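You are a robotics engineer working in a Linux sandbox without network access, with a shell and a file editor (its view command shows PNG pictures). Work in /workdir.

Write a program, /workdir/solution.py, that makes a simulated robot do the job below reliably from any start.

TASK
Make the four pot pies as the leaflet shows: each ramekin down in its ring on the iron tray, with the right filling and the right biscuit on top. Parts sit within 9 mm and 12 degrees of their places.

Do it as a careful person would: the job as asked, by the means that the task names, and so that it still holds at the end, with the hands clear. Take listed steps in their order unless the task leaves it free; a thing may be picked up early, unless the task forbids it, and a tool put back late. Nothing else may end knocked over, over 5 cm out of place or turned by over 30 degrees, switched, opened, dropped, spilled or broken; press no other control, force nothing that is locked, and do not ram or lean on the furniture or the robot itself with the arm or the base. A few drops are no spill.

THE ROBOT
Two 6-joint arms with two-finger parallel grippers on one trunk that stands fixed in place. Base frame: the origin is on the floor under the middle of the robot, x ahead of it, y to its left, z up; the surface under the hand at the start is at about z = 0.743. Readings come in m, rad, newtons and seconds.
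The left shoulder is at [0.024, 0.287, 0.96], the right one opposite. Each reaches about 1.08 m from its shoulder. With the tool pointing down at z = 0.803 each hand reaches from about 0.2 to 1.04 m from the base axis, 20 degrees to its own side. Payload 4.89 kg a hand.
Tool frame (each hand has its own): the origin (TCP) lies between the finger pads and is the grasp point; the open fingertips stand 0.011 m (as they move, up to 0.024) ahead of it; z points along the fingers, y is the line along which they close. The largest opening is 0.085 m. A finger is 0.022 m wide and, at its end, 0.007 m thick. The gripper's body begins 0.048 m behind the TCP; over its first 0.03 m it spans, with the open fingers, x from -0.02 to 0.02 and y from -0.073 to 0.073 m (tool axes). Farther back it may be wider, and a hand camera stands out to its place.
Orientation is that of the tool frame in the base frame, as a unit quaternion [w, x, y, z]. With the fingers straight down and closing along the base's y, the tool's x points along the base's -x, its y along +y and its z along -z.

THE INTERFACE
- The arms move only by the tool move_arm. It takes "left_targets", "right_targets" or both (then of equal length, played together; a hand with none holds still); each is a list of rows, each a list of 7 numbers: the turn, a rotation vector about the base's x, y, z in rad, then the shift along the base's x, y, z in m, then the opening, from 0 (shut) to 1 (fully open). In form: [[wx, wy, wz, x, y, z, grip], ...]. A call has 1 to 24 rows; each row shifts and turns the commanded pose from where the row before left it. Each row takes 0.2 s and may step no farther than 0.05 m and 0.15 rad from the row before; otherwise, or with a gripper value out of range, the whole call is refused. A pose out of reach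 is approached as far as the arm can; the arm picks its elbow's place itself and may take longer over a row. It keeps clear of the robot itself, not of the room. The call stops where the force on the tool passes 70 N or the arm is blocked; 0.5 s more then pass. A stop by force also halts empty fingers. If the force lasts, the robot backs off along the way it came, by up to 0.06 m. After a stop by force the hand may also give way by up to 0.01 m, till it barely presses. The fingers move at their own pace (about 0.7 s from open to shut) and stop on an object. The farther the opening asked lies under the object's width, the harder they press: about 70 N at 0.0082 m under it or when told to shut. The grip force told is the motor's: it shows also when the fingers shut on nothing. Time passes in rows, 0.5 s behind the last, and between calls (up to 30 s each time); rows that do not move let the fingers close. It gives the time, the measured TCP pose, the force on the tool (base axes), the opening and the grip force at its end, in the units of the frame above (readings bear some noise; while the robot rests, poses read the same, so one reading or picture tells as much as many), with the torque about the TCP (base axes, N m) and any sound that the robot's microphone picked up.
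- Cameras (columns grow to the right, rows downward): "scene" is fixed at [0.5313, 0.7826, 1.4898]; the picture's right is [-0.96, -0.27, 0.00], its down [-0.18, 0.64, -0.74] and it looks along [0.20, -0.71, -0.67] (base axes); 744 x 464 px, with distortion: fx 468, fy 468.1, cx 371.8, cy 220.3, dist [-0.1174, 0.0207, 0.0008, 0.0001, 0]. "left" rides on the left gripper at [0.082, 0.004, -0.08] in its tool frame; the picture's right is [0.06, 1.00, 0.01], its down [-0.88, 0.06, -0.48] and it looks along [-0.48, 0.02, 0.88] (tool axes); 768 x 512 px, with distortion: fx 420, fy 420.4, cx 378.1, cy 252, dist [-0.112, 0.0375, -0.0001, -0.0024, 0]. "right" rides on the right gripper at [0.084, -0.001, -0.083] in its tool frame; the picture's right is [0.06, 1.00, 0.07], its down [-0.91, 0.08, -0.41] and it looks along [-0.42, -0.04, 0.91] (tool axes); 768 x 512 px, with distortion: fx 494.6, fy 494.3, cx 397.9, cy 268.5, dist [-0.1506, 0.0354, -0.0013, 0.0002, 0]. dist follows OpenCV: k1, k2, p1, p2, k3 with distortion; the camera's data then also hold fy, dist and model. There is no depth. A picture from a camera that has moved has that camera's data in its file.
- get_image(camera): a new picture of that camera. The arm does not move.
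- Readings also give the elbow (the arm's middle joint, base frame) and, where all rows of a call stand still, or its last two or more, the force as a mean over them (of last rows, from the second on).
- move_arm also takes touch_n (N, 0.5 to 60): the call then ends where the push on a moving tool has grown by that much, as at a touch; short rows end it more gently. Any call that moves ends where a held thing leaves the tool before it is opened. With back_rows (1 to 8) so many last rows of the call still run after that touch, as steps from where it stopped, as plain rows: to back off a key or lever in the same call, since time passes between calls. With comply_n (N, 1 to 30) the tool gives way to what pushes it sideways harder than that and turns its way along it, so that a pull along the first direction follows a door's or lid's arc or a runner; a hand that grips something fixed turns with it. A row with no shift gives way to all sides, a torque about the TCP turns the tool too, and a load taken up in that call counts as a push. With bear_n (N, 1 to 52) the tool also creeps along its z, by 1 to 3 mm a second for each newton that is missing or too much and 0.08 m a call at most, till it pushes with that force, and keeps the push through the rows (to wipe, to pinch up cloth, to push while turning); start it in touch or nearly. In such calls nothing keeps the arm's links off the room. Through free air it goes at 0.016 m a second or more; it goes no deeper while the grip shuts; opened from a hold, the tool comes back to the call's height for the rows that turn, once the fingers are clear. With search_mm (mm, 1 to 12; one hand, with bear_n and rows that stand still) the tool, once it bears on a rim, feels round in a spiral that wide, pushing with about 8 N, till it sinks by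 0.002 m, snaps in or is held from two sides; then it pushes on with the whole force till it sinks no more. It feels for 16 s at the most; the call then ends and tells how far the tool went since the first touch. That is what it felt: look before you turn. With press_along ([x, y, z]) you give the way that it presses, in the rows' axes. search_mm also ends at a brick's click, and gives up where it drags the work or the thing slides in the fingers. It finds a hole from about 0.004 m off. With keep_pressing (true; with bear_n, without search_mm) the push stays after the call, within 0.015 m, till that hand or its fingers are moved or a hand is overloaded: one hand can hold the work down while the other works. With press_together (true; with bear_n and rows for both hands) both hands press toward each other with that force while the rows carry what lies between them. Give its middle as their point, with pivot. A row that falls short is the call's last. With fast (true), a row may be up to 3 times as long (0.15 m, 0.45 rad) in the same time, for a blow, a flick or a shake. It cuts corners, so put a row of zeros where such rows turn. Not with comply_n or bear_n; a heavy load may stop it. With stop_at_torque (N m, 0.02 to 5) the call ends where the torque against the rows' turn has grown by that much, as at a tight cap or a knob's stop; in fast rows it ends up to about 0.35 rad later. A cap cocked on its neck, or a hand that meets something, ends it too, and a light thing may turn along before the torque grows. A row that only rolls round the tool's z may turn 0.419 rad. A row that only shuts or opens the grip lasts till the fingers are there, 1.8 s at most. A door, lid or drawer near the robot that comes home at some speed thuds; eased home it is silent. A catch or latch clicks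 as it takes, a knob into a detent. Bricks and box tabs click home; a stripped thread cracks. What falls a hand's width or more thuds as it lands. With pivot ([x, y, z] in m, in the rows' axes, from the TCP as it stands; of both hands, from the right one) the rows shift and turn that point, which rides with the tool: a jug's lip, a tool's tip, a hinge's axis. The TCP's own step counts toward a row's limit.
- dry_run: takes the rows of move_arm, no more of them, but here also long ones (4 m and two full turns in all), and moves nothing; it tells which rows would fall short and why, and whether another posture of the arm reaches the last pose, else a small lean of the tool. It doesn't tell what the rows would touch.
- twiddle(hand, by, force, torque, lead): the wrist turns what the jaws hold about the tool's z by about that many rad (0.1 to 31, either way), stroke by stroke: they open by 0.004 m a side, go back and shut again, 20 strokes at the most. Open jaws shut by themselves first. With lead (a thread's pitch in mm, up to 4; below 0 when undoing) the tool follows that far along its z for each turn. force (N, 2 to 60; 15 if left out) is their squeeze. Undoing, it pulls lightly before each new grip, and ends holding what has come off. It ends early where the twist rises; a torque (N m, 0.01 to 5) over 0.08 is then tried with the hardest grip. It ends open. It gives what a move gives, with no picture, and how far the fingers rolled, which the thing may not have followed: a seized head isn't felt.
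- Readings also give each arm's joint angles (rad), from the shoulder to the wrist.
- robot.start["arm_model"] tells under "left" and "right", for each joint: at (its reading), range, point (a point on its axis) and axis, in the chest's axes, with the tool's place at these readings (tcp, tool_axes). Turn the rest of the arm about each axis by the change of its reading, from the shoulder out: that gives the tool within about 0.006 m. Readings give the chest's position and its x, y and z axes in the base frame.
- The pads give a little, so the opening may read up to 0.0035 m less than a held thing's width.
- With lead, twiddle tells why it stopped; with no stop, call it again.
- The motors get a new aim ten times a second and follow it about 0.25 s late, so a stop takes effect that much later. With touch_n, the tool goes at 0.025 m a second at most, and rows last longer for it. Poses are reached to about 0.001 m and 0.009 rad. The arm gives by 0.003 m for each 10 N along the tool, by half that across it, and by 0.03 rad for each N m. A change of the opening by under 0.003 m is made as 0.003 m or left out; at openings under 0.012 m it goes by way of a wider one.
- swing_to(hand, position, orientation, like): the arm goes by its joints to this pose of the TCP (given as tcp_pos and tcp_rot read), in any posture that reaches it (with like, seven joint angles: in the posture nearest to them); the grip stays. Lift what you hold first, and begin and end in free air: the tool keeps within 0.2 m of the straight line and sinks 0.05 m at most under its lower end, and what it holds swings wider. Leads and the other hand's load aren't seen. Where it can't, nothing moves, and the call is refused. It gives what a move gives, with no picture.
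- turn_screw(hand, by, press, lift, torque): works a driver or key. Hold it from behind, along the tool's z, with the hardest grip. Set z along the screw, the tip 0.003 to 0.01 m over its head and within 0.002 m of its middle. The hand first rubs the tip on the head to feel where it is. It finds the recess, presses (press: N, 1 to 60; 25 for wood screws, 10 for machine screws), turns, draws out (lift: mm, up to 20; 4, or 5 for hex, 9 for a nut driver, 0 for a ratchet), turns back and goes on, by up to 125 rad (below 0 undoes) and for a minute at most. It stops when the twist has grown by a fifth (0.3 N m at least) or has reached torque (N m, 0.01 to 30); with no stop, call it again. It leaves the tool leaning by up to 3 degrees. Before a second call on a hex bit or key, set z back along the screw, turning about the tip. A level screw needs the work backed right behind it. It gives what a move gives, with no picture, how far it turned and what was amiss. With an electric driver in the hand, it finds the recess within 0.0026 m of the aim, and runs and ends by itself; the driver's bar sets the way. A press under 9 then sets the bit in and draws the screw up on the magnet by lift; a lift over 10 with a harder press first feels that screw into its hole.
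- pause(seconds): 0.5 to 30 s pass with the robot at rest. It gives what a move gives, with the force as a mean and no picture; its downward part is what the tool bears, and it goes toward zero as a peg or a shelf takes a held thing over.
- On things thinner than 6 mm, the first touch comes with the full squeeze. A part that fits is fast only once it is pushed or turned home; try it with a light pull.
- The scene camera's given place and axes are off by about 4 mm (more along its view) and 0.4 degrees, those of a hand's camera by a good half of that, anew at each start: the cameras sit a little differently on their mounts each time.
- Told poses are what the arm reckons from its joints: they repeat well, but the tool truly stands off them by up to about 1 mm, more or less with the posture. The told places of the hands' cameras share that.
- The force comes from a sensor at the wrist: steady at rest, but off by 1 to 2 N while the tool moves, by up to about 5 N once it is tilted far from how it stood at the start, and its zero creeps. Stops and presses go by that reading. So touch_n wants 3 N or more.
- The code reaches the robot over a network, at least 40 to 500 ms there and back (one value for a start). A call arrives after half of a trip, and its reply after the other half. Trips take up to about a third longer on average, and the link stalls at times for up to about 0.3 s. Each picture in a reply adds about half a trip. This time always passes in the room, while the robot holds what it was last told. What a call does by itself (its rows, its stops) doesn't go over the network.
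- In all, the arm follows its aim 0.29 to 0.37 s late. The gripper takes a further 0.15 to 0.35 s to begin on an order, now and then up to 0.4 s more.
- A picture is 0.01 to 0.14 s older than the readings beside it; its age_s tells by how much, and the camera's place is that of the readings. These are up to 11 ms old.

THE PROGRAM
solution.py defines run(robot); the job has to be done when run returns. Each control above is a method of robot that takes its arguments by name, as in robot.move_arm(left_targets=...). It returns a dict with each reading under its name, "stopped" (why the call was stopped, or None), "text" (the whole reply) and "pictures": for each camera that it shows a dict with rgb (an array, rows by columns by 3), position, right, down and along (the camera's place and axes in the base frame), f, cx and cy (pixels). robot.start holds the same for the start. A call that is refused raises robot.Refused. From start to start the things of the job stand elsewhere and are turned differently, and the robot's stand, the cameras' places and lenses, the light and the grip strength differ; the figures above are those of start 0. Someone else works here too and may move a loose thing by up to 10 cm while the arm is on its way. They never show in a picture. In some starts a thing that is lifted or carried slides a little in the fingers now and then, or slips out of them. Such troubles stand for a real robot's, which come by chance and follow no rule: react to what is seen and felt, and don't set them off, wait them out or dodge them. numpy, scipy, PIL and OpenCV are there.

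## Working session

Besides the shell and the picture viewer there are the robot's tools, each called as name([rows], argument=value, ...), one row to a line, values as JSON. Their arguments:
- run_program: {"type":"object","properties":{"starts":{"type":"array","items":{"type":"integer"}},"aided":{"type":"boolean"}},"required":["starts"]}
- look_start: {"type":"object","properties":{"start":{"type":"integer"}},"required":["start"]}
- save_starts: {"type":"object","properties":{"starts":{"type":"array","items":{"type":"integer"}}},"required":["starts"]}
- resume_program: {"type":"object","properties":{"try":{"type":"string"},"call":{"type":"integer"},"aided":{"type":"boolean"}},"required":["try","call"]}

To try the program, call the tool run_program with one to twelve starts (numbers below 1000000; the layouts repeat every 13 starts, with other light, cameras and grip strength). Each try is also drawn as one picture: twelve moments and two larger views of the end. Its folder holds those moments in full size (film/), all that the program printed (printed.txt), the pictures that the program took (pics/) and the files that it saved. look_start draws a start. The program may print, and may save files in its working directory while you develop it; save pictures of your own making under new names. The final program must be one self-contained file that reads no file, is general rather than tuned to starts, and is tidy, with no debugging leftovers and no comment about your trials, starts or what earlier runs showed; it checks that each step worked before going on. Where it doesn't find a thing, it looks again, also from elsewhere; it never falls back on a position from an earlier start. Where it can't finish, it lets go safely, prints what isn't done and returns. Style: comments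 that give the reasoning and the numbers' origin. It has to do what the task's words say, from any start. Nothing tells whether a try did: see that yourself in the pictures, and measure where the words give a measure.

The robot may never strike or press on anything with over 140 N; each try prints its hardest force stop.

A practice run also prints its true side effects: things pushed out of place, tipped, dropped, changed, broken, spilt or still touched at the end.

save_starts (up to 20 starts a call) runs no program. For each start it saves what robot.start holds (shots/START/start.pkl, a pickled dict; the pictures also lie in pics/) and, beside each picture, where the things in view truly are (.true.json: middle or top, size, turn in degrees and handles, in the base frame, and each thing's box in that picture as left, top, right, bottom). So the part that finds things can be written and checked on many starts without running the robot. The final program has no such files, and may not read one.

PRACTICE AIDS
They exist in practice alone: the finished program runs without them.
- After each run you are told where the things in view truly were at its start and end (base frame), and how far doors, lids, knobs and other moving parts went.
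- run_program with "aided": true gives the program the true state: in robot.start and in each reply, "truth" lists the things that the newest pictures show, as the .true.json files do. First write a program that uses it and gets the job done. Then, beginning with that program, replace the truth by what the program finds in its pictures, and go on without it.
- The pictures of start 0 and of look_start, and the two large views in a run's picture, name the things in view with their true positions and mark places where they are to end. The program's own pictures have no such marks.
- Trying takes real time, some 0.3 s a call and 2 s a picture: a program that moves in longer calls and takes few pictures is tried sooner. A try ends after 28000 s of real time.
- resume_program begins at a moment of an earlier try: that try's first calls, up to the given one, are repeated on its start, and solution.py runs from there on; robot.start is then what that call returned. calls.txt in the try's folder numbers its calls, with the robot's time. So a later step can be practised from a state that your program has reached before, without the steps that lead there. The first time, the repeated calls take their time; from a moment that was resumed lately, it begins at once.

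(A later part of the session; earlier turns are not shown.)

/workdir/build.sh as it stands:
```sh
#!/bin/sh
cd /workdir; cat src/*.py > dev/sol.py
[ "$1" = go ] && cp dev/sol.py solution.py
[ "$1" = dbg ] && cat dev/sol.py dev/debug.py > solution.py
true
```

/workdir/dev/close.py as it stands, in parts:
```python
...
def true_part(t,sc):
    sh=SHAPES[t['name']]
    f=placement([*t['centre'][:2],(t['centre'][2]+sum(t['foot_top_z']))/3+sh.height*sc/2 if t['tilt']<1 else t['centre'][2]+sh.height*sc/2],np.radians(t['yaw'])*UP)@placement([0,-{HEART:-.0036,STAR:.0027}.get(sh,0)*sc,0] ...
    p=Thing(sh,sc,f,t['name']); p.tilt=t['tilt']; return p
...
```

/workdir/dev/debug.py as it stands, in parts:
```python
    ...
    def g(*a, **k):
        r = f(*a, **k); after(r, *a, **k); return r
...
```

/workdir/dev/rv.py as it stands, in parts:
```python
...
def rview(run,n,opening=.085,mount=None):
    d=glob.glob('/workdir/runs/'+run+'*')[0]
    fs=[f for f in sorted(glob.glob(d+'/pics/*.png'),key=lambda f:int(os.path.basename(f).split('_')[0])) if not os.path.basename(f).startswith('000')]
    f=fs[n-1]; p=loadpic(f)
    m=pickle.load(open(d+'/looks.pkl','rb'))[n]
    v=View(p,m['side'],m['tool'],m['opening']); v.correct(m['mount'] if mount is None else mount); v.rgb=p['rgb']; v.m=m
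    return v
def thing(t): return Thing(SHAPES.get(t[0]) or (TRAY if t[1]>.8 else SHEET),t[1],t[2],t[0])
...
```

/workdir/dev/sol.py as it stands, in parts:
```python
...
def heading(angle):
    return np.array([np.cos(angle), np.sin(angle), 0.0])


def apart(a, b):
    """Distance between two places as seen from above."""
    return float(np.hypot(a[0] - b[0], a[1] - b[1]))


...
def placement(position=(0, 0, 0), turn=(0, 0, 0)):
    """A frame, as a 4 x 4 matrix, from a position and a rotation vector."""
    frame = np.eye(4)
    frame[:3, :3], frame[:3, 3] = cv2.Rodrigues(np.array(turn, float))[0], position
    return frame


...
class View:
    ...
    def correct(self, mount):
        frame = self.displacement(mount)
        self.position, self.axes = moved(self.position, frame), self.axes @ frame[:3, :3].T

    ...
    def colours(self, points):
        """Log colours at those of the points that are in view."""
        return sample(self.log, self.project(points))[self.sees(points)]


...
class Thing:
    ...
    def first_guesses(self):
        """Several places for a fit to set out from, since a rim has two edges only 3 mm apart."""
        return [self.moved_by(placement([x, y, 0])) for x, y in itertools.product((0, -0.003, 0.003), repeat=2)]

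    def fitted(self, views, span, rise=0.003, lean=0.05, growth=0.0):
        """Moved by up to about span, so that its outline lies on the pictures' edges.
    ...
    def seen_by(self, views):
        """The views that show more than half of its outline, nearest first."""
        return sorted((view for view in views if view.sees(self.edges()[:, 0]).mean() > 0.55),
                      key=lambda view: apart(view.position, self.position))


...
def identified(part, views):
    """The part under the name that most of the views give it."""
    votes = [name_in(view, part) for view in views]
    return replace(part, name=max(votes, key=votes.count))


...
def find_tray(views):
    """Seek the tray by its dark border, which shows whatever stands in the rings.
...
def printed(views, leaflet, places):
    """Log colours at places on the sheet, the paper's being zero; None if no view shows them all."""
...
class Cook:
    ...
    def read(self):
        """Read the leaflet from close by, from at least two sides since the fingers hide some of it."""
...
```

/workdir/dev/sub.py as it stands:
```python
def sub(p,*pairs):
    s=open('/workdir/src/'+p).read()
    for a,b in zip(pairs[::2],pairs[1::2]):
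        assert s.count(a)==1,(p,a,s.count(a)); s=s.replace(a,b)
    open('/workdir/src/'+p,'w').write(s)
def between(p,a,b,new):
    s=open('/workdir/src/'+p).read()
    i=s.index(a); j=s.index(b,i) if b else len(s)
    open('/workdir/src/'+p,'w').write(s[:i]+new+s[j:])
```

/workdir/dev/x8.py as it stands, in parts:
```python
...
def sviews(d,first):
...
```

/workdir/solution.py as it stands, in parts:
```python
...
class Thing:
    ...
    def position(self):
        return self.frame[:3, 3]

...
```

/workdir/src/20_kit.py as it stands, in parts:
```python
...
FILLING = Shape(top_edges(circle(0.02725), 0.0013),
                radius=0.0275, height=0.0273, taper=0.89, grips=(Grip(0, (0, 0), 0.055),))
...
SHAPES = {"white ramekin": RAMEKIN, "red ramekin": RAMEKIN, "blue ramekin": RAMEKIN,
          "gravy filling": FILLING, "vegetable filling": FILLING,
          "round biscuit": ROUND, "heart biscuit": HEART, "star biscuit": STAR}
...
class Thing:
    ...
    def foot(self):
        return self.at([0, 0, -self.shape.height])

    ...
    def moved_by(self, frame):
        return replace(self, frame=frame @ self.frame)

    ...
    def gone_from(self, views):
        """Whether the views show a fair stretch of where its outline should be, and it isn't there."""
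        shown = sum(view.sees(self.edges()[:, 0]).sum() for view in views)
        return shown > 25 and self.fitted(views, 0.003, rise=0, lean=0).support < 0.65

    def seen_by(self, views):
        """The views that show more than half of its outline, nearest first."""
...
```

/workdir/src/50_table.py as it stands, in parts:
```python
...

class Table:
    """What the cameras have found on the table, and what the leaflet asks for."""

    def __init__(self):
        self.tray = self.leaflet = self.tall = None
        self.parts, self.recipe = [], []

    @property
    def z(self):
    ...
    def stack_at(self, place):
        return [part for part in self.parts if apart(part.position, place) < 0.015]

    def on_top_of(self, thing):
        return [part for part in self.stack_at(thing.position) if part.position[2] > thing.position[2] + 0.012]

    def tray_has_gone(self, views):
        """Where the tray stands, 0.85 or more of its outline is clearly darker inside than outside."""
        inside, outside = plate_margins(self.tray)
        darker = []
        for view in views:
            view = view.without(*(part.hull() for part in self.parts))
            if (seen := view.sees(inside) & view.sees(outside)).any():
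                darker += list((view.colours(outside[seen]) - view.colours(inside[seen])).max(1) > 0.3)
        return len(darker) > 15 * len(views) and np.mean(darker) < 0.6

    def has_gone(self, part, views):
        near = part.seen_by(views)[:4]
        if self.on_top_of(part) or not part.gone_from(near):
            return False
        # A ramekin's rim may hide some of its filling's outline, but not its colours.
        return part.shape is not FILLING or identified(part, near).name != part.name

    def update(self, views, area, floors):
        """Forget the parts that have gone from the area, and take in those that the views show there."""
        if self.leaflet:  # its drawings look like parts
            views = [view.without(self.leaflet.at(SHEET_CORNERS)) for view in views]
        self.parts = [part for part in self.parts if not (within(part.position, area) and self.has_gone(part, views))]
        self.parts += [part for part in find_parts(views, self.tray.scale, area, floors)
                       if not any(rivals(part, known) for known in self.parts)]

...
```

run_program(starts=[9071,47,52,57], aided=true)

```text
start 9071: the program ran to its end; ended at 967 s after 466 calls; force stops 0; side effects: none; picture: runs/034_start9071/film.png
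truly, at the start (base frame, m): iron pie tray middle [0.827, 0.103, 0.743], turned -68.0 degrees; white ramekin middle [0.709, 0.393, 0.753], turned -127.0 degrees; white ramekin middle [0.873, 0.385, 0.753], turned -164.0 degrees; red ramekin middle [0.643, 0.54, 0.753], turned -44.0 degrees; blue ramekin middle [0.784, 0.529, 0.753], turned 3.0 degrees; gravy filling middle [0.866, -0.113, 0.753], turned 132.0 degrees; gravy filling middle [0.981, -0.238, 0.753], turned -101.0 degrees; vegetable filling middle [0.761, -0.13, 0.753], turned 7.0 degrees; vegetable filling middle [0.836, -0.341, 0.753], turned -175.0 degrees; round biscuit middle [0.852, -0.207, 0.748], turned 4.0 degrees; round biscuit middle [0.952, -0.148, 0.748], turned -95.0 degrees; heart biscuit middle [0.704, -0.253, 0.74], turned 44.0 degrees; star biscuit middle [0.811, -0.426, 0.74], turned -130.0 degrees; pastry board middle [0.868, -0.229, 0.734], turned -90.0 degrees
truly, at the end (base frame, m): iron pie tray middle [0.827, 0.103, 0.743], turned -68.0 degrees; white ramekin middle [0.903, 0.069, 0.758], turned -134.0 degrees; white ramekin middle [0.858, 0.177, 0.758], turned -158.0 degrees; red ramekin middle [0.754, 0.136, 0.758], turned -37.0 degrees; blue ramekin middle [0.798, 0.029, 0.758], turned 9.0 degrees; gravy filling middle [0.856, 0.179, 0.756], turned 139.0 degrees; gravy filling middle [0.904, 0.07, 0.756], turned -65.0 degrees; vegetable filling middle [0.753, 0.135, 0.756], turned 13.0 degrees; vegetable filling middle [0.797, 0.029, 0.756], turned -169.0 degrees; round biscuit middle [0.902, 0.07, 0.781], turned 56.0 degrees; round biscuit middle [0.856, 0.175, 0.781], turned -43.0 degrees; heart biscuit middle [0.751, 0.135, 0.781], turned -69.0 degrees; star biscuit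 middle [0.8, 0.027, 0.781], turned -140.0 degrees

start 47: the program ran to its end; ended at 972 s after 491 calls; force stops 0; side effects: none; picture: runs/034_start47/film.png
truly, at the start (base frame, m): iron pie tray middle [0.813, 0.013, 0.744], turned -165.0 degrees; white ramekin middle [0.681, 0.255, 0.753], turned -80.0 degrees; white ramekin middle [0.828, 0.362, 0.753], turned 142.0 degrees; red ramekin middle [0.671, 0.388, 0.753], turned 26.0 degrees; blue ramekin middle [0.833, 0.216, 0.753], turned -34.0 degrees; vegetable filling middle [0.681, -0.209, 0.754], turned -86.0 degrees; vegetable filling middle [0.796, -0.173, 0.754], turned -145.0 degrees; gravy filling middle [0.809, -0.298, 0.754], turned 14.0 degrees; gravy filling middle [0.93, -0.283, 0.754], turned -78.0 degrees; round biscuit middle [0.774, -0.364, 0.75], turned -30.0 degrees; round biscuit middle [0.874, -0.172, 0.75], turned 66.0 degrees; heart biscuit middle [0.712, -0.294, 0.75], turned 149.0 degrees; star biscuit middle [0.822, -0.474, 0.742], turned 169.0 degrees
truly, at the end (base frame, m): iron pie tray middle [0.813, 0.013, 0.744], turned -165.0 degrees; white ramekin middle [0.876, -0.021, 0.758], turned -80.0 degrees; white ramekin middle [0.774, -0.048, 0.758], turned 143.0 degrees; red ramekin middle [0.851, 0.074, 0.758], turned 29.0 degrees; blue ramekin middle [0.751, 0.048, 0.758], turned -32.0 degrees; vegetable filling middle [0.775, -0.047, 0.756], turned -87.0 degrees; vegetable filling middle [0.876, -0.02, 0.756], turned -128.0 degrees; gravy filling middle [0.752, 0.048, 0.756], turned 15.0 degrees; gravy filling middle [0.853, 0.074, 0.756], turned -76.0 degrees; round biscuit middle [0.775, -0.048, 0.778], turned -29.0 degrees; round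 biscuit middle [0.876, -0.022, 0.778], turned 67.0 degrees; heart biscuit middle [0.851, 0.078, 0.778], turned -165.0 degrees; star biscuit middle [0.754, 0.045, 0.778], turned -163.0 degrees

start 52: the program ran to its end; ended at 1070 s after 485 calls; force stops 0; side effects: none; picture: runs/034_start52/film.png
truly, at the start (base frame, m): iron pie tray middle [0.848, 0.003, 0.754], turned -68.0 degrees; white ramekin middle [0.724, 0.264, 0.764], turned -20.0 degrees; white ramekin middle [0.843, 0.44, 0.764], turned -124.0 degrees; red ramekin middle [0.644, 0.417, 0.764], turned -72.0 degrees; blue ramekin middle [0.928, 0.28, 0.764], turned -74.0 degrees; vegetable filling middle [0.759, -0.216, 0.765], turned 69.0 degrees; gravy filling middle [0.85, -0.381, 0.765], turned 179.0 degrees; gravy filling middle [0.956, -0.309, 0.765], turned -94.0 degrees; vegetable filling middle [0.848, -0.212, 0.765], turned -95.0 degrees; round biscuit middle [0.865, -0.284, 0.76], turned -43.0 degrees; round biscuit middle [0.741, -0.297, 0.76], turned 149.0 degrees; heart biscuit middle [0.932, -0.237, 0.76], turned -29.0 degrees; star biscuit middle [0.849, -0.501, 0.752], turned 67.0 degrees; pastry board middle [0.846, -0.304, 0.747], turned -98.0 degrees
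truly, at the end (base frame, m): iron pie tray middle [0.848, 0.002, 0.754], turned -67.0 degrees; white ramekin middle [0.874, 0.07, 0.768], turned -28.0 degrees; white ramekin middle [0.914, -0.027, 0.768], turned -132.0 degrees; red ramekin middle [0.782, 0.032, 0.768], turned -81.0 degrees; blue ramekin middle [0.822, -0.065, 0.768], turned -82.0 degrees; vegetable filling middle [0.823, -0.067, 0.766], turned 78.0 degrees; gravy filling middle [0.781, 0.03, 0.766], turned 171.0 degrees; gravy filling middle [0.913, -0.028, 0.766], turned -70.0 degrees; vegetable filling middle [0.874, 0.069, 0.766], turned -176.0 degrees; round biscuit middle [0.875, 0.068, 0.789], turned -50.0 degrees; round biscuit middle [0.913, -0.027, 0.789], turned 141.0 degrees; heart biscuit middle [0.78, 0.029, 0.789], turned -67.0 degrees; star biscuit middle [0.819, -0.066, 0.789], turned 76.0 degrees

start 57: the program ran to its end; ended at 1193 s after 571 calls; force stops 0; side effects: none; picture: runs/034_start57/film.png
truly, at the start (base frame, m): iron pie tray middle [0.768, 0.071, 0.744], turned -176.0 degrees; white ramekin middle [0.65, 0.286, 0.753], turned -41.0 degrees; white ramekin middle [0.761, 0.444, 0.753], turned -82.0 degrees; red ramekin middle [0.854, 0.291, 0.753], turned 94.0 degrees; blue ramekin middle [0.899, 0.505, 0.753], turned -90.0 degrees; gravy filling middle [0.751, -0.302, 0.754], turned -10.0 degrees; gravy filling middle [0.881, -0.315, 0.754], turned -68.0 degrees; vegetable filling middle [0.695, -0.215, 0.754], turned -155.0 degrees; vegetable filling middle [0.969, -0.282, 0.754], turned -76.0 degrees; round biscuit middle [0.791, -0.157, 0.75], turned -63.0 degrees; round biscuit middle [0.882, -0.158, 0.75], turned -44.0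 degrees; heart biscuit middle [0.825, -0.222, 0.75], turned 28.0 degrees; star biscuit middle [0.672, -0.288, 0.742], turned -93.0 degrees; pastry board middle [0.836, -0.247, 0.737], turned -67.0 degrees; dish soap middle [0.754, 0.64, 0.846], turned -31.0 degrees
truly, at the end (base frame, m): iron pie tray middle [0.768, 0.071, 0.744], turned -176.0 degrees; white ramekin middle [0.823, 0.026, 0.758], turned -36.0 degrees; white ramekin middle [0.721, 0.019, 0.758], turned -77.0 degrees; red ramekin middle [0.815, 0.121, 0.758], turned 105.0 degrees; blue ramekin middle [0.712, 0.114, 0.758], turned -81.0 degrees; gravy filling middle [0.822, 0.026, 0.756], turned -7.0 degrees; gravy filling middle [0.72, 0.019, 0.756], turned -66.0 degrees; vegetable filling middle [0.815, 0.121, 0.756], turned -151.0 degrees; vegetable filling middle [0.712, 0.114, 0.756], turned -56.0 degrees; round biscuit middle [0.823, 0.026, 0.778], turned -60.0 degrees; round biscuit middle [0.721, 0.018, 0.778], turned -39.0 degrees; heart biscuit middle [0.814, 0.124, 0.778], turned -175.0 degrees; star biscuit middle [0.715, 0.113, 0.778], turned -102.0 degrees; dish soap middle [0.754, 0.64, 0.846], turned -31.0 degrees
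```

```bash
cd /workdir; for s in 9071 47 52 57; do echo == $s; grep -E '^(survey|Looking|The four|Not fin|   loose|first pic|cpu)' runs/034_start$s/printed.txt | cut -c1-130; done; cat dev/rep.py; cd dev; python rep.py 034 | cut -c1-200 | tail -30
```

```text
== 9071
survey the tray (array([826.7, 103. , 728.6]), np.float64(-68.3), np.float64(1.102)) 12 [array([0.7, 2.5, 0.4]), array([ 0.1, -1.4
Looking again, because the white ramekin isn't where it was.
first pic 48
survey test (array([826.9, 103.1, 728.4]), np.float64(-68.3), np.float64(1.101)) 12 [array([0.5, 2.1, 0.5]), array([-0.2, -1.3,  1
   loose ['star biscuit', 'vegetable filling', 'vegetable filling', 'gravy filling', 'heart biscuit', 'gravy filling', 'round bisc
first pic 94
survey test (array([826.8, 103.2, 728.3]), np.float64(-68.3), np.float64(1.102)) 12 [array([0.7, 2. , 0.4]), array([ 0. , -1.6,  1
   loose ['star biscuit', 'heart biscuit'] open 2
The four pies are made.
cpu 116.388217093
== 47
survey the tray (array([812.9,  13.5, 731.5]), np.float64(-164.8), np.float64(0.985)) 12 [array([ 0.9, -2. ,  3.7]), array([-0.5, 
Looking again, because the fingers missed the red ramekin.
first pic 48
survey test (array([813.1,  13.6, 731.4]), np.float64(-164.8), np.float64(0.985)) 12 [array([ 0.8, -1.9,  3.8]), array([-0.5,  0.8
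   loose ['heart biscuit', 'star biscuit', 'vegetable filling', 'vegetable filling', 'gravy filling', 'gravy filling', 'round bisc
first pic 94
survey test (array([812.9,  13.4, 731.4]), np.float64(-164.9), np.float64(0.985)) 12 [array([ 1. , -2. ,  3.3]), array([-0.7,  1.1
   loose ['heart biscuit', 'star biscuit'] open 2
The four pies are made.
cpu 114.545527321
== 52
survey the tray (array([847.1,   2.9, 743.5]), np.float64(-67.4), np.float64(0.998)) 12 [array([1.5, 2.3, 0.8]), array([-3. , -0.4
first pic 43
survey test (array([847.7,   2.5, 743.7]), np.float64(-67.4), np.float64(0.998)) 12 [array([1.6, 2.4, 0.6]), array([-2.8, -0.2,  4
   loose ['vegetable filling', 'heart biscuit', 'star biscuit', 'vegetable filling', 'gravy filling', 'gravy filling', 'round bisc
first pic 89
survey test (array([847.6,   2.5, 743.8]), np.float64(-67.4), np.float64(0.998)) 12 [array([1.7, 2.7, 0.4]), array([-3.1, -0.5,  4
   loose ['heart biscuit', 'star biscuit'] open 2
The four pies are made.
cpu 102.308876324
== 57
survey the tray (array([767.8,  69.6, 731.6]), np.float64(-175.6), np.float64(0.962)) 12 [array([-0.3,  2.4,  4.1]), array([-1.1, 
Looking again, because the blue ramekin isn't where it was.
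first pic 48
survey test (array([767.8,  69.4, 731.2]), np.float64(-175.5), np.float64(0.962)) 11 [array([-0.7,  2.6,  4.2]), array([-0.8, -0.9
   loose ['vegetable filling', 'heart biscuit', 'vegetable filling', 'star biscuit', 'gravy filling', 'gravy filling', 'round bisc
survey a red ramekin (array([767.9,  69.5, 730.9]), np.float64(-175.5), np.float64(0.962)) 12 [array([-0.7,  2.5,  4.4]), array([-
first pic 125
survey test (array([767.9,  69.4, 730.8]), np.float64(-175.5), np.float64(0.962)) 12 [array([-0.9,  2.8,  4.5]), array([-0.9, -0.9
   loose ['heart biscuit', 'star biscuit'] open 2
The four pies are made.
cpu 143.178527977
"""short report of runs: python rep.py 019"""
import sys,glob,re,pickle,numpy as np
FILL={0:'VGGV',7:'VGGV',2:'GVVG',6:'GVVG',3:'VVGG',8:'VVGG',9:'VVGG',12:'VVGG'}
def check(start,things,sc):
    """things: (name, centre, yaw, tilt)"""
    tray=[t for t in things if 'tray' in t[0]][0]; ty=tray[2]+180*round((-90-tray[2])/180); a=np.radians(ty)
    R=np.array([[np.cos(a),-np.sin(a)],[np.sin(a),np.cos(a)]]); worst={}
    for i,(x,y) in enumerate([(-1,1),(1,1),(-1,-1),(1,-1)]):
        for name,z in ((['white','white','red','blue'][i]+' ramekin',.0142),({'V':'vegetable','G':'gravy'}[FILL.get(start%13,'GGVV')[i]]+' filling',.0122),(['round','round','heart','star'][i]+' biscuit',.035)):
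            p=np.r_[R@[x*.0523,y*.0496+{'h':-.0036,'s':.0027}.get(name[0],0)],z]*sc+tray[1]
            c=[t for t in things if t[0]==name]; t=min(c,key=lambda t:np.linalg.norm(t[1]-p))
            per={'h':360,'s':72}.get(name[0]); ang=max(t[3],abs((t[2]-ty+per/2)%per-per/2) if per else 0)
            k=name.split()[1][0]; worst[k]=np.maximum(worst.get(k,0),[np.linalg.norm(t[1]-p)*1000,ang])
    ok=all(w[0]<9 and w[1]<12 for w in worst.values())
    return ('OK ' if ok else 'FAIL ')+' '.join('%s %.1fmm %.0fdeg'%(k,*w) for k,w in worst.items())
if __name__=='__main__':
  for d in sorted(x for p in sys.argv[1:] for x in glob.glob('/workdir/runs/'+p+'*')):
    txt=[l.rstrip().replace('np.float64','').replace('array','') for l in open(d+'/printed.txt') if l.strip() and not l.startswith('...')]
    L=pickle.load(open(d+'/looks.pkl','rb')); L.pop('tall'); things=[]
    for m in L.values():
        for t in m['truth'] or []:
            n=(t['name'],np.array(t['centre']),t['yaw'],t.get('tilt',0))
            things=[o for o in things if not(o[0]==n[0] and ('tray' in n[0] or np.linalg.norm(o[1][:2]-n[1][:2])<.03))]+[n]
    print('==',d.split('/')[-1],'L%d'%(int(d.split('start')[1])%13),things and check(int(d.split('start')[1]),things,m['tray'][1]))
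    sup=[(float(l.split('sup ')[1].split()[0]),l.split('[')[0].strip()) for l in txt if ' sup ' in l and 'None' not in l]
    g=[[float(f) for f in re.findall(r'F([\d.]+)',l)] for l in txt if l.startswith('   grip')]
    cost=[float(l.split("', (")[1].split(')')[0]) for l in txt if ' plan ' in l and "', (" in l]
    print('   minsup',sorted(sup)[:2],'F',' '.join('%.1f(%d)'%(max(x),len(x)) for x in g),'cost',max(cost,default=0))
    for l in txt:
        if re.match(r'Look|Not|Trace|survey [^t]|   SOUND',l) or 'None' in l or ('follow' in l and 'force on the tool chang' not in l): print('  ',l[:170])
== 034_start47 L8 OK r 1.9mm 0deg f 2.9mm 0deg b 2.9mm 2deg
   minsup [(0.83, 'conf 87'), (0.87, 'conf 84')] F 2.0(3) 2.3(4) 2.0(2) 2.4(4) 1.8(3) 2.4(2) 1.9(3) 1.7(2) cost 0.3
      follow [0.7 0.3 2. ] [0.3 0.1 0.1] [-1.4 -0.2  0.8] None
   Looking again, because the fingers missed the red ramekin.
      SOUND still call stopped stopped in row 6 (right hand): the held thing left the tool; the comma
      SOUND still call stopped stopped in row 6 (right hand): the held thing left the tool; the comma
      SOUND still call stopped stopped in row 6 (right hand): the held thing left the tool; the comma
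      SOUND still call stopped stopped in row 1 (right hand): the held thing left the tool; the comma
      SOUND still call stopped stopped in row 7 (right hand): the held thing left the tool; the comma
== 034_start52 L0 OK r 1.3mm 0deg f 1.6mm 0deg b 6.5mm 1deg
   minsup [(0.87, 'conf 79'), (0.9, 'conf 76')] F 3.2(5) 2.7(4) 2.1(3) 2.6(6) 4.1(1) 5.2(2) 5.3(2) 4.5(2) cost 0.4
== 034_start57 L5 OK r 2.7mm 0deg f 2.7mm 0deg b 1.9mm 2deg
   minsup [(0.91, 'conf 109'), (0.92, 'conf 122')] F 2.1(3) 2.2(4) 2.1(2) 2.0(4) 4.5(3) 2.1(1) 5.0(3) 4.9(3) cost 0.58
      conf 40 None ('[0.6 0.3 0.6] yaw -0.0 sl 0.6 sup 0.41', None)
   Looking again, because the blue ramekin isn't where it was.
   survey a red ramekin (([767.9,  69.5, 730.9]), (-175.5), (0.962)) 12 [([-0.7,  2.5,  4.4]), ([-1. , -0.9, -4.1])]
== 034_start9071 L10 OK r 3.9mm 0deg f 4.8mm 0deg b 3.3mm 1deg
   minsup [(0.81, 'conf 39'), (0.81, 'load pic 40')] F 3.4(1) 2.3(2) 3.8(2) 2.6(2) 5.0(4) 4.1(2) 2.1(1) 4.4(4) cost 0.58
      conf 34 None ('[ 1.1  1.  -1.7] yaw 0.0 sl 1.4 sup 0.72', 'white ramekin')
   Looking again, because the white ramekin isn't where it was.
```

```bash
cd /workdir/dev; grep -n "on_top_of\|gone_from" ../src/*.py; cat > x12.py <<'E'
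from x8 import *
for s,firsts in ((57,(48,125)),(47,(48,94)),(9071,(48,94)),(52,(43,))):
  for first in firsts:
    V,L=sviews('/workdir/runs/034_start%d'%s,first); tray,mo=find_tray(V)
    for v in V: v.correct(mo[v.side])
    out=[]
    for p in map(thing,L[first]['parts']):
        near=p.seen_by(V)[:4]; a=p.fitted(near,.003,rise=0,lean=0); b=max((g.fitted(near,.003) for g in p.first_guesses()),key=lambda f:f.support); c=p.fitted(near,.003)
        if a.support<.85: out.append('%s %.2f %.2f %.2f %s'%(p.name,a.support,c.support,b.support,((b.position-p.position)*1000).round(1)))
    print(s,first,*out,sep=' | ')
E
python x12.py
```

```text
../src/20_kit.py:187:    def gone_from(self, views):
../src/50_table.py:56:    def on_top_of(self, thing):
../src/50_table.py:71:        if self.on_top_of(part) or not part.gone_from(near):
../src/60_job.py:208:            gone = ramekin.gone_from([view])
57 | 48 | red ramekin 0.64 0.66 0.66 [ 0.2 -0.2 -2.2] | blue ramekin 0.65 0.66 0.71 [ 0.2 -1.1 -0.7]
57 | 125 | gravy filling 0.72 0.95 0.95 [-1.2  0.8 11.6] | gravy filling 0.71 0.98 0.99 [ 0.8 -1.7 12. ]
47 | 48 | red ramekin 0.67 0.68 0.69 [-1.1 -0.1 -3.1] | blue ramekin 0.65 0.67 0.72 [-0.3 -0.2 -2.3]
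47 | 94 | vegetable filling 0.62 0.82 0.93 [-0.3 -3.6 13.9] | vegetable filling 0.56 0.58 1.00 [-1.3 -2.  13.8] | gravy filling 0.83 0.85 0.88 [ 2.5  0.7 -0.2] | gravy filling 0.85 0.89 0.89 [-0.1 -0.5 -3.5]
9071 | 48 | white ramekin 0.80 0.80 0.80 [ 0.2  0.2 -0.4] | white ramekin 0.85 0.85 0.85 [-0.2 -0.5 -1. ] | red ramekin 0.78 0.78 0.78 [-0.3 -0.9 -0.6] | blue ramekin 0.76 0.78 0.78 [ 0.  -1.3 -1.7]
9071 | 94 | blue ramekin 0.84 0.85 0.85 [-0.1 -1.5 -1.1] | gravy filling 0.57 0.94 0.99 [-2.2 -3.5 16.4] | gravy filling 0.67 0.90 0.93 [-4.7 -2.1 13.6]
52 | 43 | red ramekin 0.73 0.74 0.74 [0.6 0.3 1.1] | blue ramekin 0.76 0.76 0.77 [0.7 0.  0.1]
```

```bash
cd /workdir/dev; python - <<'E'
from sub import *
sub('20_kit.py','''        """Whether the views show a fair stretch of where its outline should be, and it isn't there."""
''','''        """Whether the views show a fair stretch of where its outline should be, and it isn't there.

        Chance fits less well in several views; a dark rim on the black tray may then show only 0.65.
        """
''','''rise=0, lean=0).support < 0.65''','''rise=0, lean=0).support < 0.68 - 0.03 * len(views)''')
between('50_table.py','    def on_top_of(','    def tray_has_gone','')
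between('50_table.py','    def has_gone(','    def update(','''    def has_gone(self, part, views):
        """Whether the views miss the part, and also whatever lay in or on it and might hide it."""
        return all(missed(other, views) for other in self.stack_at(part.position) if other.foot[2] >= part.foot[2])

''')
sub('50_table.py','''class Table:''','''def missed(part, views):
    """A ramekin's rim may hide some of its filling's outline, but not its colours."""
    near = part.seen_by(views)[:4]
    return part.gone_from(near) and (part.shape is not FILLING or identified(part, near).name != part.name)


class Table:''')
E
cd ..; ./build.sh; cd dev; cat > t_gone.py <<'E'
"""has_gone on look-arounds: known parts that are truly there, and displaced copies"""
from close import *
import sys
rng=np.random.default_rng(1); N={}
for d in sorted(x for p in sys.argv[1:] for x in glob.glob('/workdir/runs/'+p+'*')):
    run=os.path.basename(d)
    for n in map(int,re.findall(r'^around (\d+)',open(d+'/printed.txt').read(),re.M)):
        V=[rview(run,k) for k in range(n-3,n+1)]; m=V[-1].m; tray=thing(m['tray'])
        T=Table(); T.parts=[thing(p) for p in m['parts']]
        tr=[true_part(t,tray.scale) for v in V for t in v.m['truth'] if t['name'] in SHAPES]
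        for p in T.parts:
            if not p.seen_by(V): continue
            there=any(p.name==q.name and np.linalg.norm(p.position-q.position)<.008 for q in tr)
            g=T.has_gone(p,V); N.setdefault('there' if there else 'away',[]).append(g)
            if g and there: print('FORGOT',run,n,p.name)
        f=placement(heading(rng.uniform(0,7))*rng.uniform(.02,.06)); T.parts=[p.moved_by(f) for p in T.parts]
        for p in T.parts:
            if len(p.seen_by(V))>2 and all(apart(p.position,q.position)>.012 for q in tr): N.setdefault('shifted '+p.name.split()[1],[]).append(T.has_gone(p,V))
print({k:(sum(v),len(v)) for k,v in N.items()})
E
time timeout 500 python t_gone.py 034 029 021 020
```

```text
{'there': (0, 478), 'shifted ramekin': (91, 143), 'shifted filling': (81, 137), 'shifted biscuit': (145, 149)}
real	0m25.635s
user	0m25.159s
sys	0m0.219s
```

```bash
cd /workdir/dev; python - <<'E'
from sub import *
between('50_table.py','    def has_gone(','    def update(','''    def has_gone(self, part, views):
        """Whether the views miss the part, and also whatever lay on it and might hide it."""
        on_top = [other for other in self.stack_at(part.position) if other.position[2] > part.position[2] + 0.012]
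        return all(missed(other, views) for other in [part, *on_top])

''')
E
cd ..; ./build.sh; cd dev; timeout 500 python t_gone.py 034 029 021 020; cd ..; ./build.sh go; awk 'length>120' solution.py; python -m pyflakes solution.py; wc -l solution.py; cat src/00_head.py src/30_arm.py src/40_plan.py
```

```text
{'there': (0, 478), 'shifted ramekin': (143, 143), 'shifted filling': (81, 137), 'shifted biscuit': (145, 149)}
1598 solution.py
"""Make the four pot pies that the leaflet shows.

The hand cameras first survey the table for the tray, the parts, the leaflet and whatever
stands in the way. The leaflet tells which part goes into which ring. The parts are then put in
one by one, in the order of its steps. Each is looked at again before it is gripped, measured
in the fingers before it is put down, and checked in its place afterwards. A part that has moved,
has slipped out or sits badly is looked for and fetched again.

Units are metres, radians and newtons; places are in the base frame unless said otherwise.
"""
import contextlib
import copy
import itertools
from dataclasses import dataclass, replace
from typing import NamedTuple

import cv2
import numpy as np
from scipy import ndimage
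from scipy.spatial import Delaunay, cKDTree
from scipy.spatial.transform import Rotation


# ---------------------------------------------------------------- the arms

# A pose is [x, y, z, yaw, bank, tilt]. With all angles zero the fingers point down and close
# along y. Tilt turns about the closing line and swings the fingers towards the yaw's heading.
FINGERS_DOWN = placement(turn=(0, np.pi, 0))

# From the arm model in the robot's data.
SHOULDER = np.array([0.06, 0.42, 0.96])
UPPER_ARM, FOREARM, WRIST_OFFSET, WRIST_LINK, HAND_LENGTH = 0.425, 0.392, 0.134, 0.1, 0.242
ROLL_LIMIT = 3.054
MAX_ROWS = 24
ROW_SHIFT, ROW_TURN = 0.045, 0.14  # a little under what a row may do

# Balls (x, y, z, radius) in the tool frame, sized from the scene camera's pictures: the
# gripper's body and flange, the finger links, the camera with its bracket, the cable box.
HAND_BALLS = np.array([[0, 0, -0.09, 0.042], [0, 0, -0.13, 0.045], [0, 0, -0.17, 0.045], [0, 0, -0.21, 0.05],
                       [0, 0.05, -0.07, 0.025], [0, -0.05, -0.07, 0.025],
                       [0.084, 0, -0.097, 0.026], [0.055, 0, -0.12, 0.025], [-0.042, 0, -0.1, 0.02]])
LINK_RADIUS = 0.06


class Setback(Exception):
    """A step didn't work, but can be tried again."""


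class Stuck(Exception):
    """The job can't be finished."""


def tool_frame(pose):
    return (placement(pose[:3], pose[3] * UP) @ placement(turn=(pose[4], 0, 0))
            @ placement(turn=(0, -pose[5], 0)) @ FINGERS_DOWN)


def raised(pose, height):
    return np.r_[pose[:3] + height * UP, pose[3:]]


def with_radius(points, radius):
    return np.c_[points, np.full(len(points), radius)]


class Arm:
    """One arm with its gripper and hand camera."""

    def __init__(self, robot, side):
        self.robot, self.side = robot, side
        self.sign = 1 if side == "left" else -1
        self.shoulder = SHOULDER * [1, self.sign, 1]
        # Short of the table, above the tallest bottle, and out of the other arm's way.
        self.rest = np.array([0.5, 0.52 * self.sign, 1.15, 0, 0, 0])
        self.mount = np.zeros(6)
        self.asked_opening = MAX_OPENING
        self.load = None  # the part in the fingers, placed in the tool frame
        self.setbacks = []  # the poses at which a step has gone wrong
        self.note(robot.start)

    def note(self, reply):
        w, x, y, z = reply[f"{self.side}_tcp_rot"]
        self.tool = placement(reply[f"{self.side}_tcp_pos"], Rotation.from_quat([x, y, z, w]).as_rotvec())
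        self.pose = self.pose_of(self.tool)
        self.opening = reply[f"{self.side}_grip_width"]
        self.squeeze = reply[f"{self.side}_gripper_force"]

    def bearing(self, tool):
        """Heading of the upright plane in which the upper arm and the forearm work."""
        x, y, _ = tool[:3, 3] - HAND_LENGTH * tool[:3, 2] - self.shoulder
        return np.arctan2(y, x) + self.sign * np.arcsin(min(1.0, WRIST_OFFSET / np.hypot(x, y)))

    def pose_of(self, tool):
        """The yaw is counted from the arm's bearing, so going evenly from one pose to
        another never takes the last joint through its stop."""
        yaw, bank, tilt = Rotation.from_matrix((tool @ FINGERS_DOWN)[:3, :3]).as_euler("ZXY") * [1, 1, -1]
        bearing = self.bearing(tool)
        return np.r_[tool[:3, 3], bearing + wrap(yaw - bearing), bank, tilt]

    def posture(self, pose):
        """The joints from elbow to wrist, the reach to spare, and the last joint's angle."""
        tool = tool_frame(pose)
        tool_x, tool_y, tool_z, tcp = tool[:3].T
        bearing = self.bearing(tool)
        ahead, across = heading(bearing), heading(bearing + np.pi / 2)
        link = (tool_z @ ahead) * UP - tool_z[2] * ahead
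        link /= np.linalg.norm(link)
        wrist = tcp - HAND_LENGTH * tool_z
        knee = wrist - WRIST_LINK * link
        span = knee + self.sign * WRIST_OFFSET * across - self.shoulder
        length = np.linalg.norm(span)
        fold = (UPPER_ARM ** 2 + length ** 2 - FOREARM ** 2) / (2 * UPPER_ARM * length)
        rise = np.arcsin(span[2] / length) + np.arccos(min(1.0, fold))
        elbow = self.shoulder + UPPER_ARM * (np.cos(rise) * ahead + np.sin(rise) * UP)
        roll = np.arctan2(-tool_y @ link, -tool_x @ link)
        return np.array([elbow, self.shoulder + span, knee, wrist]), UPPER_ARM + FOREARM - length, roll

    def within_reach(self, pose, spare=0.008):
        """The pose, drawn in towards the shoulder as far as it has to be."""
        pose = np.array(pose, float)
        for _ in range(5):
            lack = spare - self.posture(pose)[1]
            if lack < 0.0005:
                break
            pose[:3] -= lack * heading(self.bearing(tool_frame(pose)))
        return pose

    def balls(self, pose, opening):
        """Balls that stand for the forearm, the hand and its load."""
        tool, joints = tool_frame(pose), self.posture(pose)[0]
        points = finger_boxes(opening).reshape(-1, 3)
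        if self.load:
            points = np.r_[points, self.load.hull()]
        links = np.r_[np.linspace(joints[0], joints[1], 9), np.linspace(joints[1:3], joints[2:], 3).reshape(-1, 3)]
        return np.r_[with_radius(moved(points, tool), 0.0), with_radius(links, LINK_RADIUS),
                     np.c_[moved(HAND_BALLS[:, :3], tool), HAND_BALLS[:, 3]]]

    def play(self, rows, **options):
        """Run rows of [turn, shift]; gives the reason for a stop, or None."""
        rows = [[*map(float, row), float(self.asked_opening / MAX_OPENING)] for row in rows]
        for first in range(0, len(rows), MAX_ROWS):
            reply = self.robot.move_arm(**{f"{self.side}_targets": rows[first:first + MAX_ROWS]}, **options)
            self.note(reply)
            if reply["stopped"]:
                return reply["stopped"]
        return None

    def follow(self, poses, step=ROW_SHIFT, **options):
        """Go through the poses at up to step metres a row; gives the reason for a stop, or None."""
        path = [self.pose]
        for pose in poses:
            leg = pose - path[-1]
            # Summing the three angles errs on the safe side.
            count = int(max(np.linalg.norm(leg[:3]) / step, np.abs(leg[3:]).sum() / ROW_TURN)) + 1
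            path += list(np.linspace(path[-1], pose, count + 1)[1:])
        rows = [np.r_[Rotation.from_matrix(tool_frame(b)[:3, :3] @ tool_frame(a)[:3, :3].T).as_rotvec(), (b - a)[:3]]
                for a, b in zip(path, path[1:])]
        return self.play(rows + [np.zeros(6)], **options)  # the still row lets the arm catch up

    def set_opening(self, opening):
        """The fingers may begin 1.1 s late, and their force means nothing until they are at rest."""
        self.asked_opening = np.clip(opening, 0, MAX_OPENING)
        self.play(np.zeros((7, 6)))

    def steady_squeeze(self):
        """The grip force from three readings, since one is off by about 0.3 N."""
        readings = []
        for _ in range(3):
            self.play(np.zeros((1, 6)))
            readings.append(self.squeeze)
        return np.median(readings)

    def feels_something(self):
        """The motor shows up to 0.5 N in the open, and its full force when the fingers are shut on nothing."""
        return self.opening > 0.002 and (self.squeeze > 0.7 or self.steady_squeeze() > 0.5)

    def picture(self):
        return self.robot.get_image(camera=self.side)["pictures"][self.side]

    def look(self):
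        view = View(self.picture(), self.side, self.tool, self.opening)
        view.correct(self.mount)
        return view


# ---------------------------------------------------------------- planning

# What stands on the table is kept as upright posts (x, y, top, radius). Since nothing
# overhangs, going straight up is always safe.
ROUTE_MARGIN = 0.012  # covers a part that has slid in the fingers, and the arm's lag in bends
HOVER = 0.05  # over a grip: from here the camera has the whole part in the middle of its picture


class Leeway(NamedTuple):
    """What a plan allows for. It is given up only where there is no other way."""
    taller: float = 0.06  # than a strange thing looks, since a thin neck may go unseen
    wider: float = 0.035  # and so may the clear body under a cap
    finger_room: float = 0.016  # opening beyond a part's width; parts are seen to about 2 mm
    depth: float = 1.0  # share of the usual grip; half is for a part that hardly stands out of a ramekin


LEEWAYS = [Leeway(), Leeway(taller=0.0), Leeway(0.0, 0.01, 0.008), Leeway(0.0, 0.01, 0.008, depth=0.5)]


def gaps(balls, posts):
    """How far each ball is beside each post, and how far above it."""
    beside = np.hypot(balls[:, :1] - posts[:, 0], balls[:, 1:2] - posts[:, 1]) - balls[:, 3:] - posts[:, 3]
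    return beside, balls[:, 2:3] - balls[:, 3:] - posts[:, 2]


def route(arm, goal, posts, shunned=()):
    """Poses that lead to the goal: up, across and down.

    The way stays low, so that a part that slips out falls only a few centimetres.
    It bends round tall things, and round the shunned places, where that is worth it.
    """
    shift = goal - arm.pose
    shares = np.linspace(0, 1, int(max(apart(goal, arm.pose) / 0.025, np.abs(shift[3:]).sum() / ROW_TURN)) + 2)
    sideways = np.r_[-shift[1], shift[0], 0, 0, 0, 0]

    def lift(pose):
        beside, above = gaps(arm.balls(pose, arm.asked_opening), posts)
        return np.max(ROUTE_MARGIN - above[beside < ROUTE_MARGIN], initial=0.0)

    def bent(bulge):
        poses = arm.pose + np.outer(shares, shift) + bulge * np.outer(np.sin(np.pi * shares), sideways)
        for _ in range(4):  # a raised hand reaches less far, and may then be over something else
            poses = np.array([arm.within_reach(pose) for pose in poses])
            lifts = ndimage.maximum_filter1d([lift(pose) for pose in poses], 3)
            if lifts.max() < 0.001:
                break
            z = poses[:, 2] + lifts
            poses[:, 2] = np.minimum(np.maximum.accumulate(z), np.maximum.accumulate(z[::-1])[::-1])  # no dips
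        # Naming the two corners twice makes the hand stop there instead of cutting them.
        return np.array([arm.pose, poses[0], *poses, poses[-1], goal])

    def cost(poses):
        legs = np.diff(poses[:, :3], axis=0) * [1, 1, 3 if arm.load else 1]
        return np.linalg.norm(legs, axis=1).sum() + sum(
            0.05 for pose in poses for place in shunned if apart(pose, place) < 0.05)

    return min(map(bent, (0, 0.15, -0.15, 0.35, -0.35)), key=cost)[1:]


class Plan(NamedTuple):
    """How to take a part to a goal. The axes of both are named so that one hold fits both."""
    cost: float
    arm: Arm
    part: Thing
    goal: Thing
    hold: np.ndarray  # the tool's frame in the part's
    width: float
    opening: float  # of the fingers on their way to the part


def hold_for(part, grip, flip, tilt, depth):
    """The tool's frame in the part's, for fingers that reach about depth under its top."""
    across = placement(np.r_[grip.middle, 0] * part.scale, (grip.line - np.pi / 2) * UP)
    # A tilted pad dips one corner. It is set higher and farther forward, which
    # keeps that corner off the ground and the patch that touches in the middle.
    tip = np.array([PAD_HALF_WIDTH * np.sin(tilt), 0, 0.007 * abs(np.sin(tilt)) - depth])
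    return (across @ placement(turn=(-grip.cant, 0, 0)) @ placement(turn=flip * UP) @ placement(tip, (0, -tilt, 0))
            @ FINGERS_DOWN @ placement((0, 0, -tip_ahead(grip.width * part.scale))))


def strain(arm, pose, opening, posts):
    """How awkward it is to work at a pose: zero with room all round, infinite if it can't be done."""
    _, spare, roll = arm.posture(raised(pose, HOVER))
    # Farther than 0.3 m across the middle, the hand would come near the resting one.
    if spare < 0.012 or abs(roll) > ROLL_LIMIT - 0.2 or pose[1] * arm.sign < -0.3:
        return np.inf
    room = np.maximum(*gaps(arm.balls(pose, opening), posts)).min(0)
    if room.min() < 0.002:
        return np.inf
    # What has gone wrong from one side, through glare or a finger in the way, may work from another.
    setbacks = sum(apart(pose, other) < 0.03 and np.linalg.norm((pose - other)[3:]) < 0.45 for other in arm.setbacks)
    return (np.maximum(0, 1 - room / 0.02) ** 2).sum() + 0.1 * max(0, 1 - spare / 0.04) + 0.25 * setbacks


def plan_move(arms, part, goal, posts_there, posts_at_goal, depth, finger_room):
    """The least awkward way for one of the arms to take the part to the goal; None if there is none."""
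    def choices(thing, arm, hold, opening, posts):
        """A round thing can be taken from any side, another from those from which it looks the same."""
        for angle in np.arange(0, 2 * np.pi - 0.01, thing.shape.period or np.radians(15)):
            turned = thing.turned(angle)
            pose = arm.pose_of(turned.frame @ hold)
            if (cost := strain(arm, pose, opening, posts)) < np.inf:
                yield cost, pose[3], turned

    best = None
    # Tilting the hand by 30 degrees adds 0.11 m to its reach, but upright it grips best.
    for tilt in np.radians([0, -10, 10, -20, 20, -30, 30, -38]):
        if best and best.cost < abs(tilt):
            break
        for arm, grip, flip in itertools.product(arms, part.shape.grips, (0, np.pi)):
            hold, width = hold_for(part, grip, flip, tilt, depth), grip.width * part.scale
            opening = min(width + finger_room, MAX_OPENING)
            picks = list(choices(part.levelled(), arm, hold, opening, posts_there))
            places = choices(goal, arm, hold, opening, posts_at_goal) if picks else ()
            for (pick_cost, pick_yaw, taken), (place_cost, place_yaw, left) in itertools.product(picks, places):
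                cost = pick_cost + place_cost + abs(tilt) + 0.02 * abs(place_yaw - pick_yaw)
                cost += 0.005 * abs(pick_yaw - arm.pose[3]) + 0.05 * np.linalg.norm(arm.pose[:3] - part.position)
                if not best or cost < best.cost:
                    best = Plan(cost, arm, taken, left, hold, width, opening)
    return best
python3.13: No module named pyflakes
```

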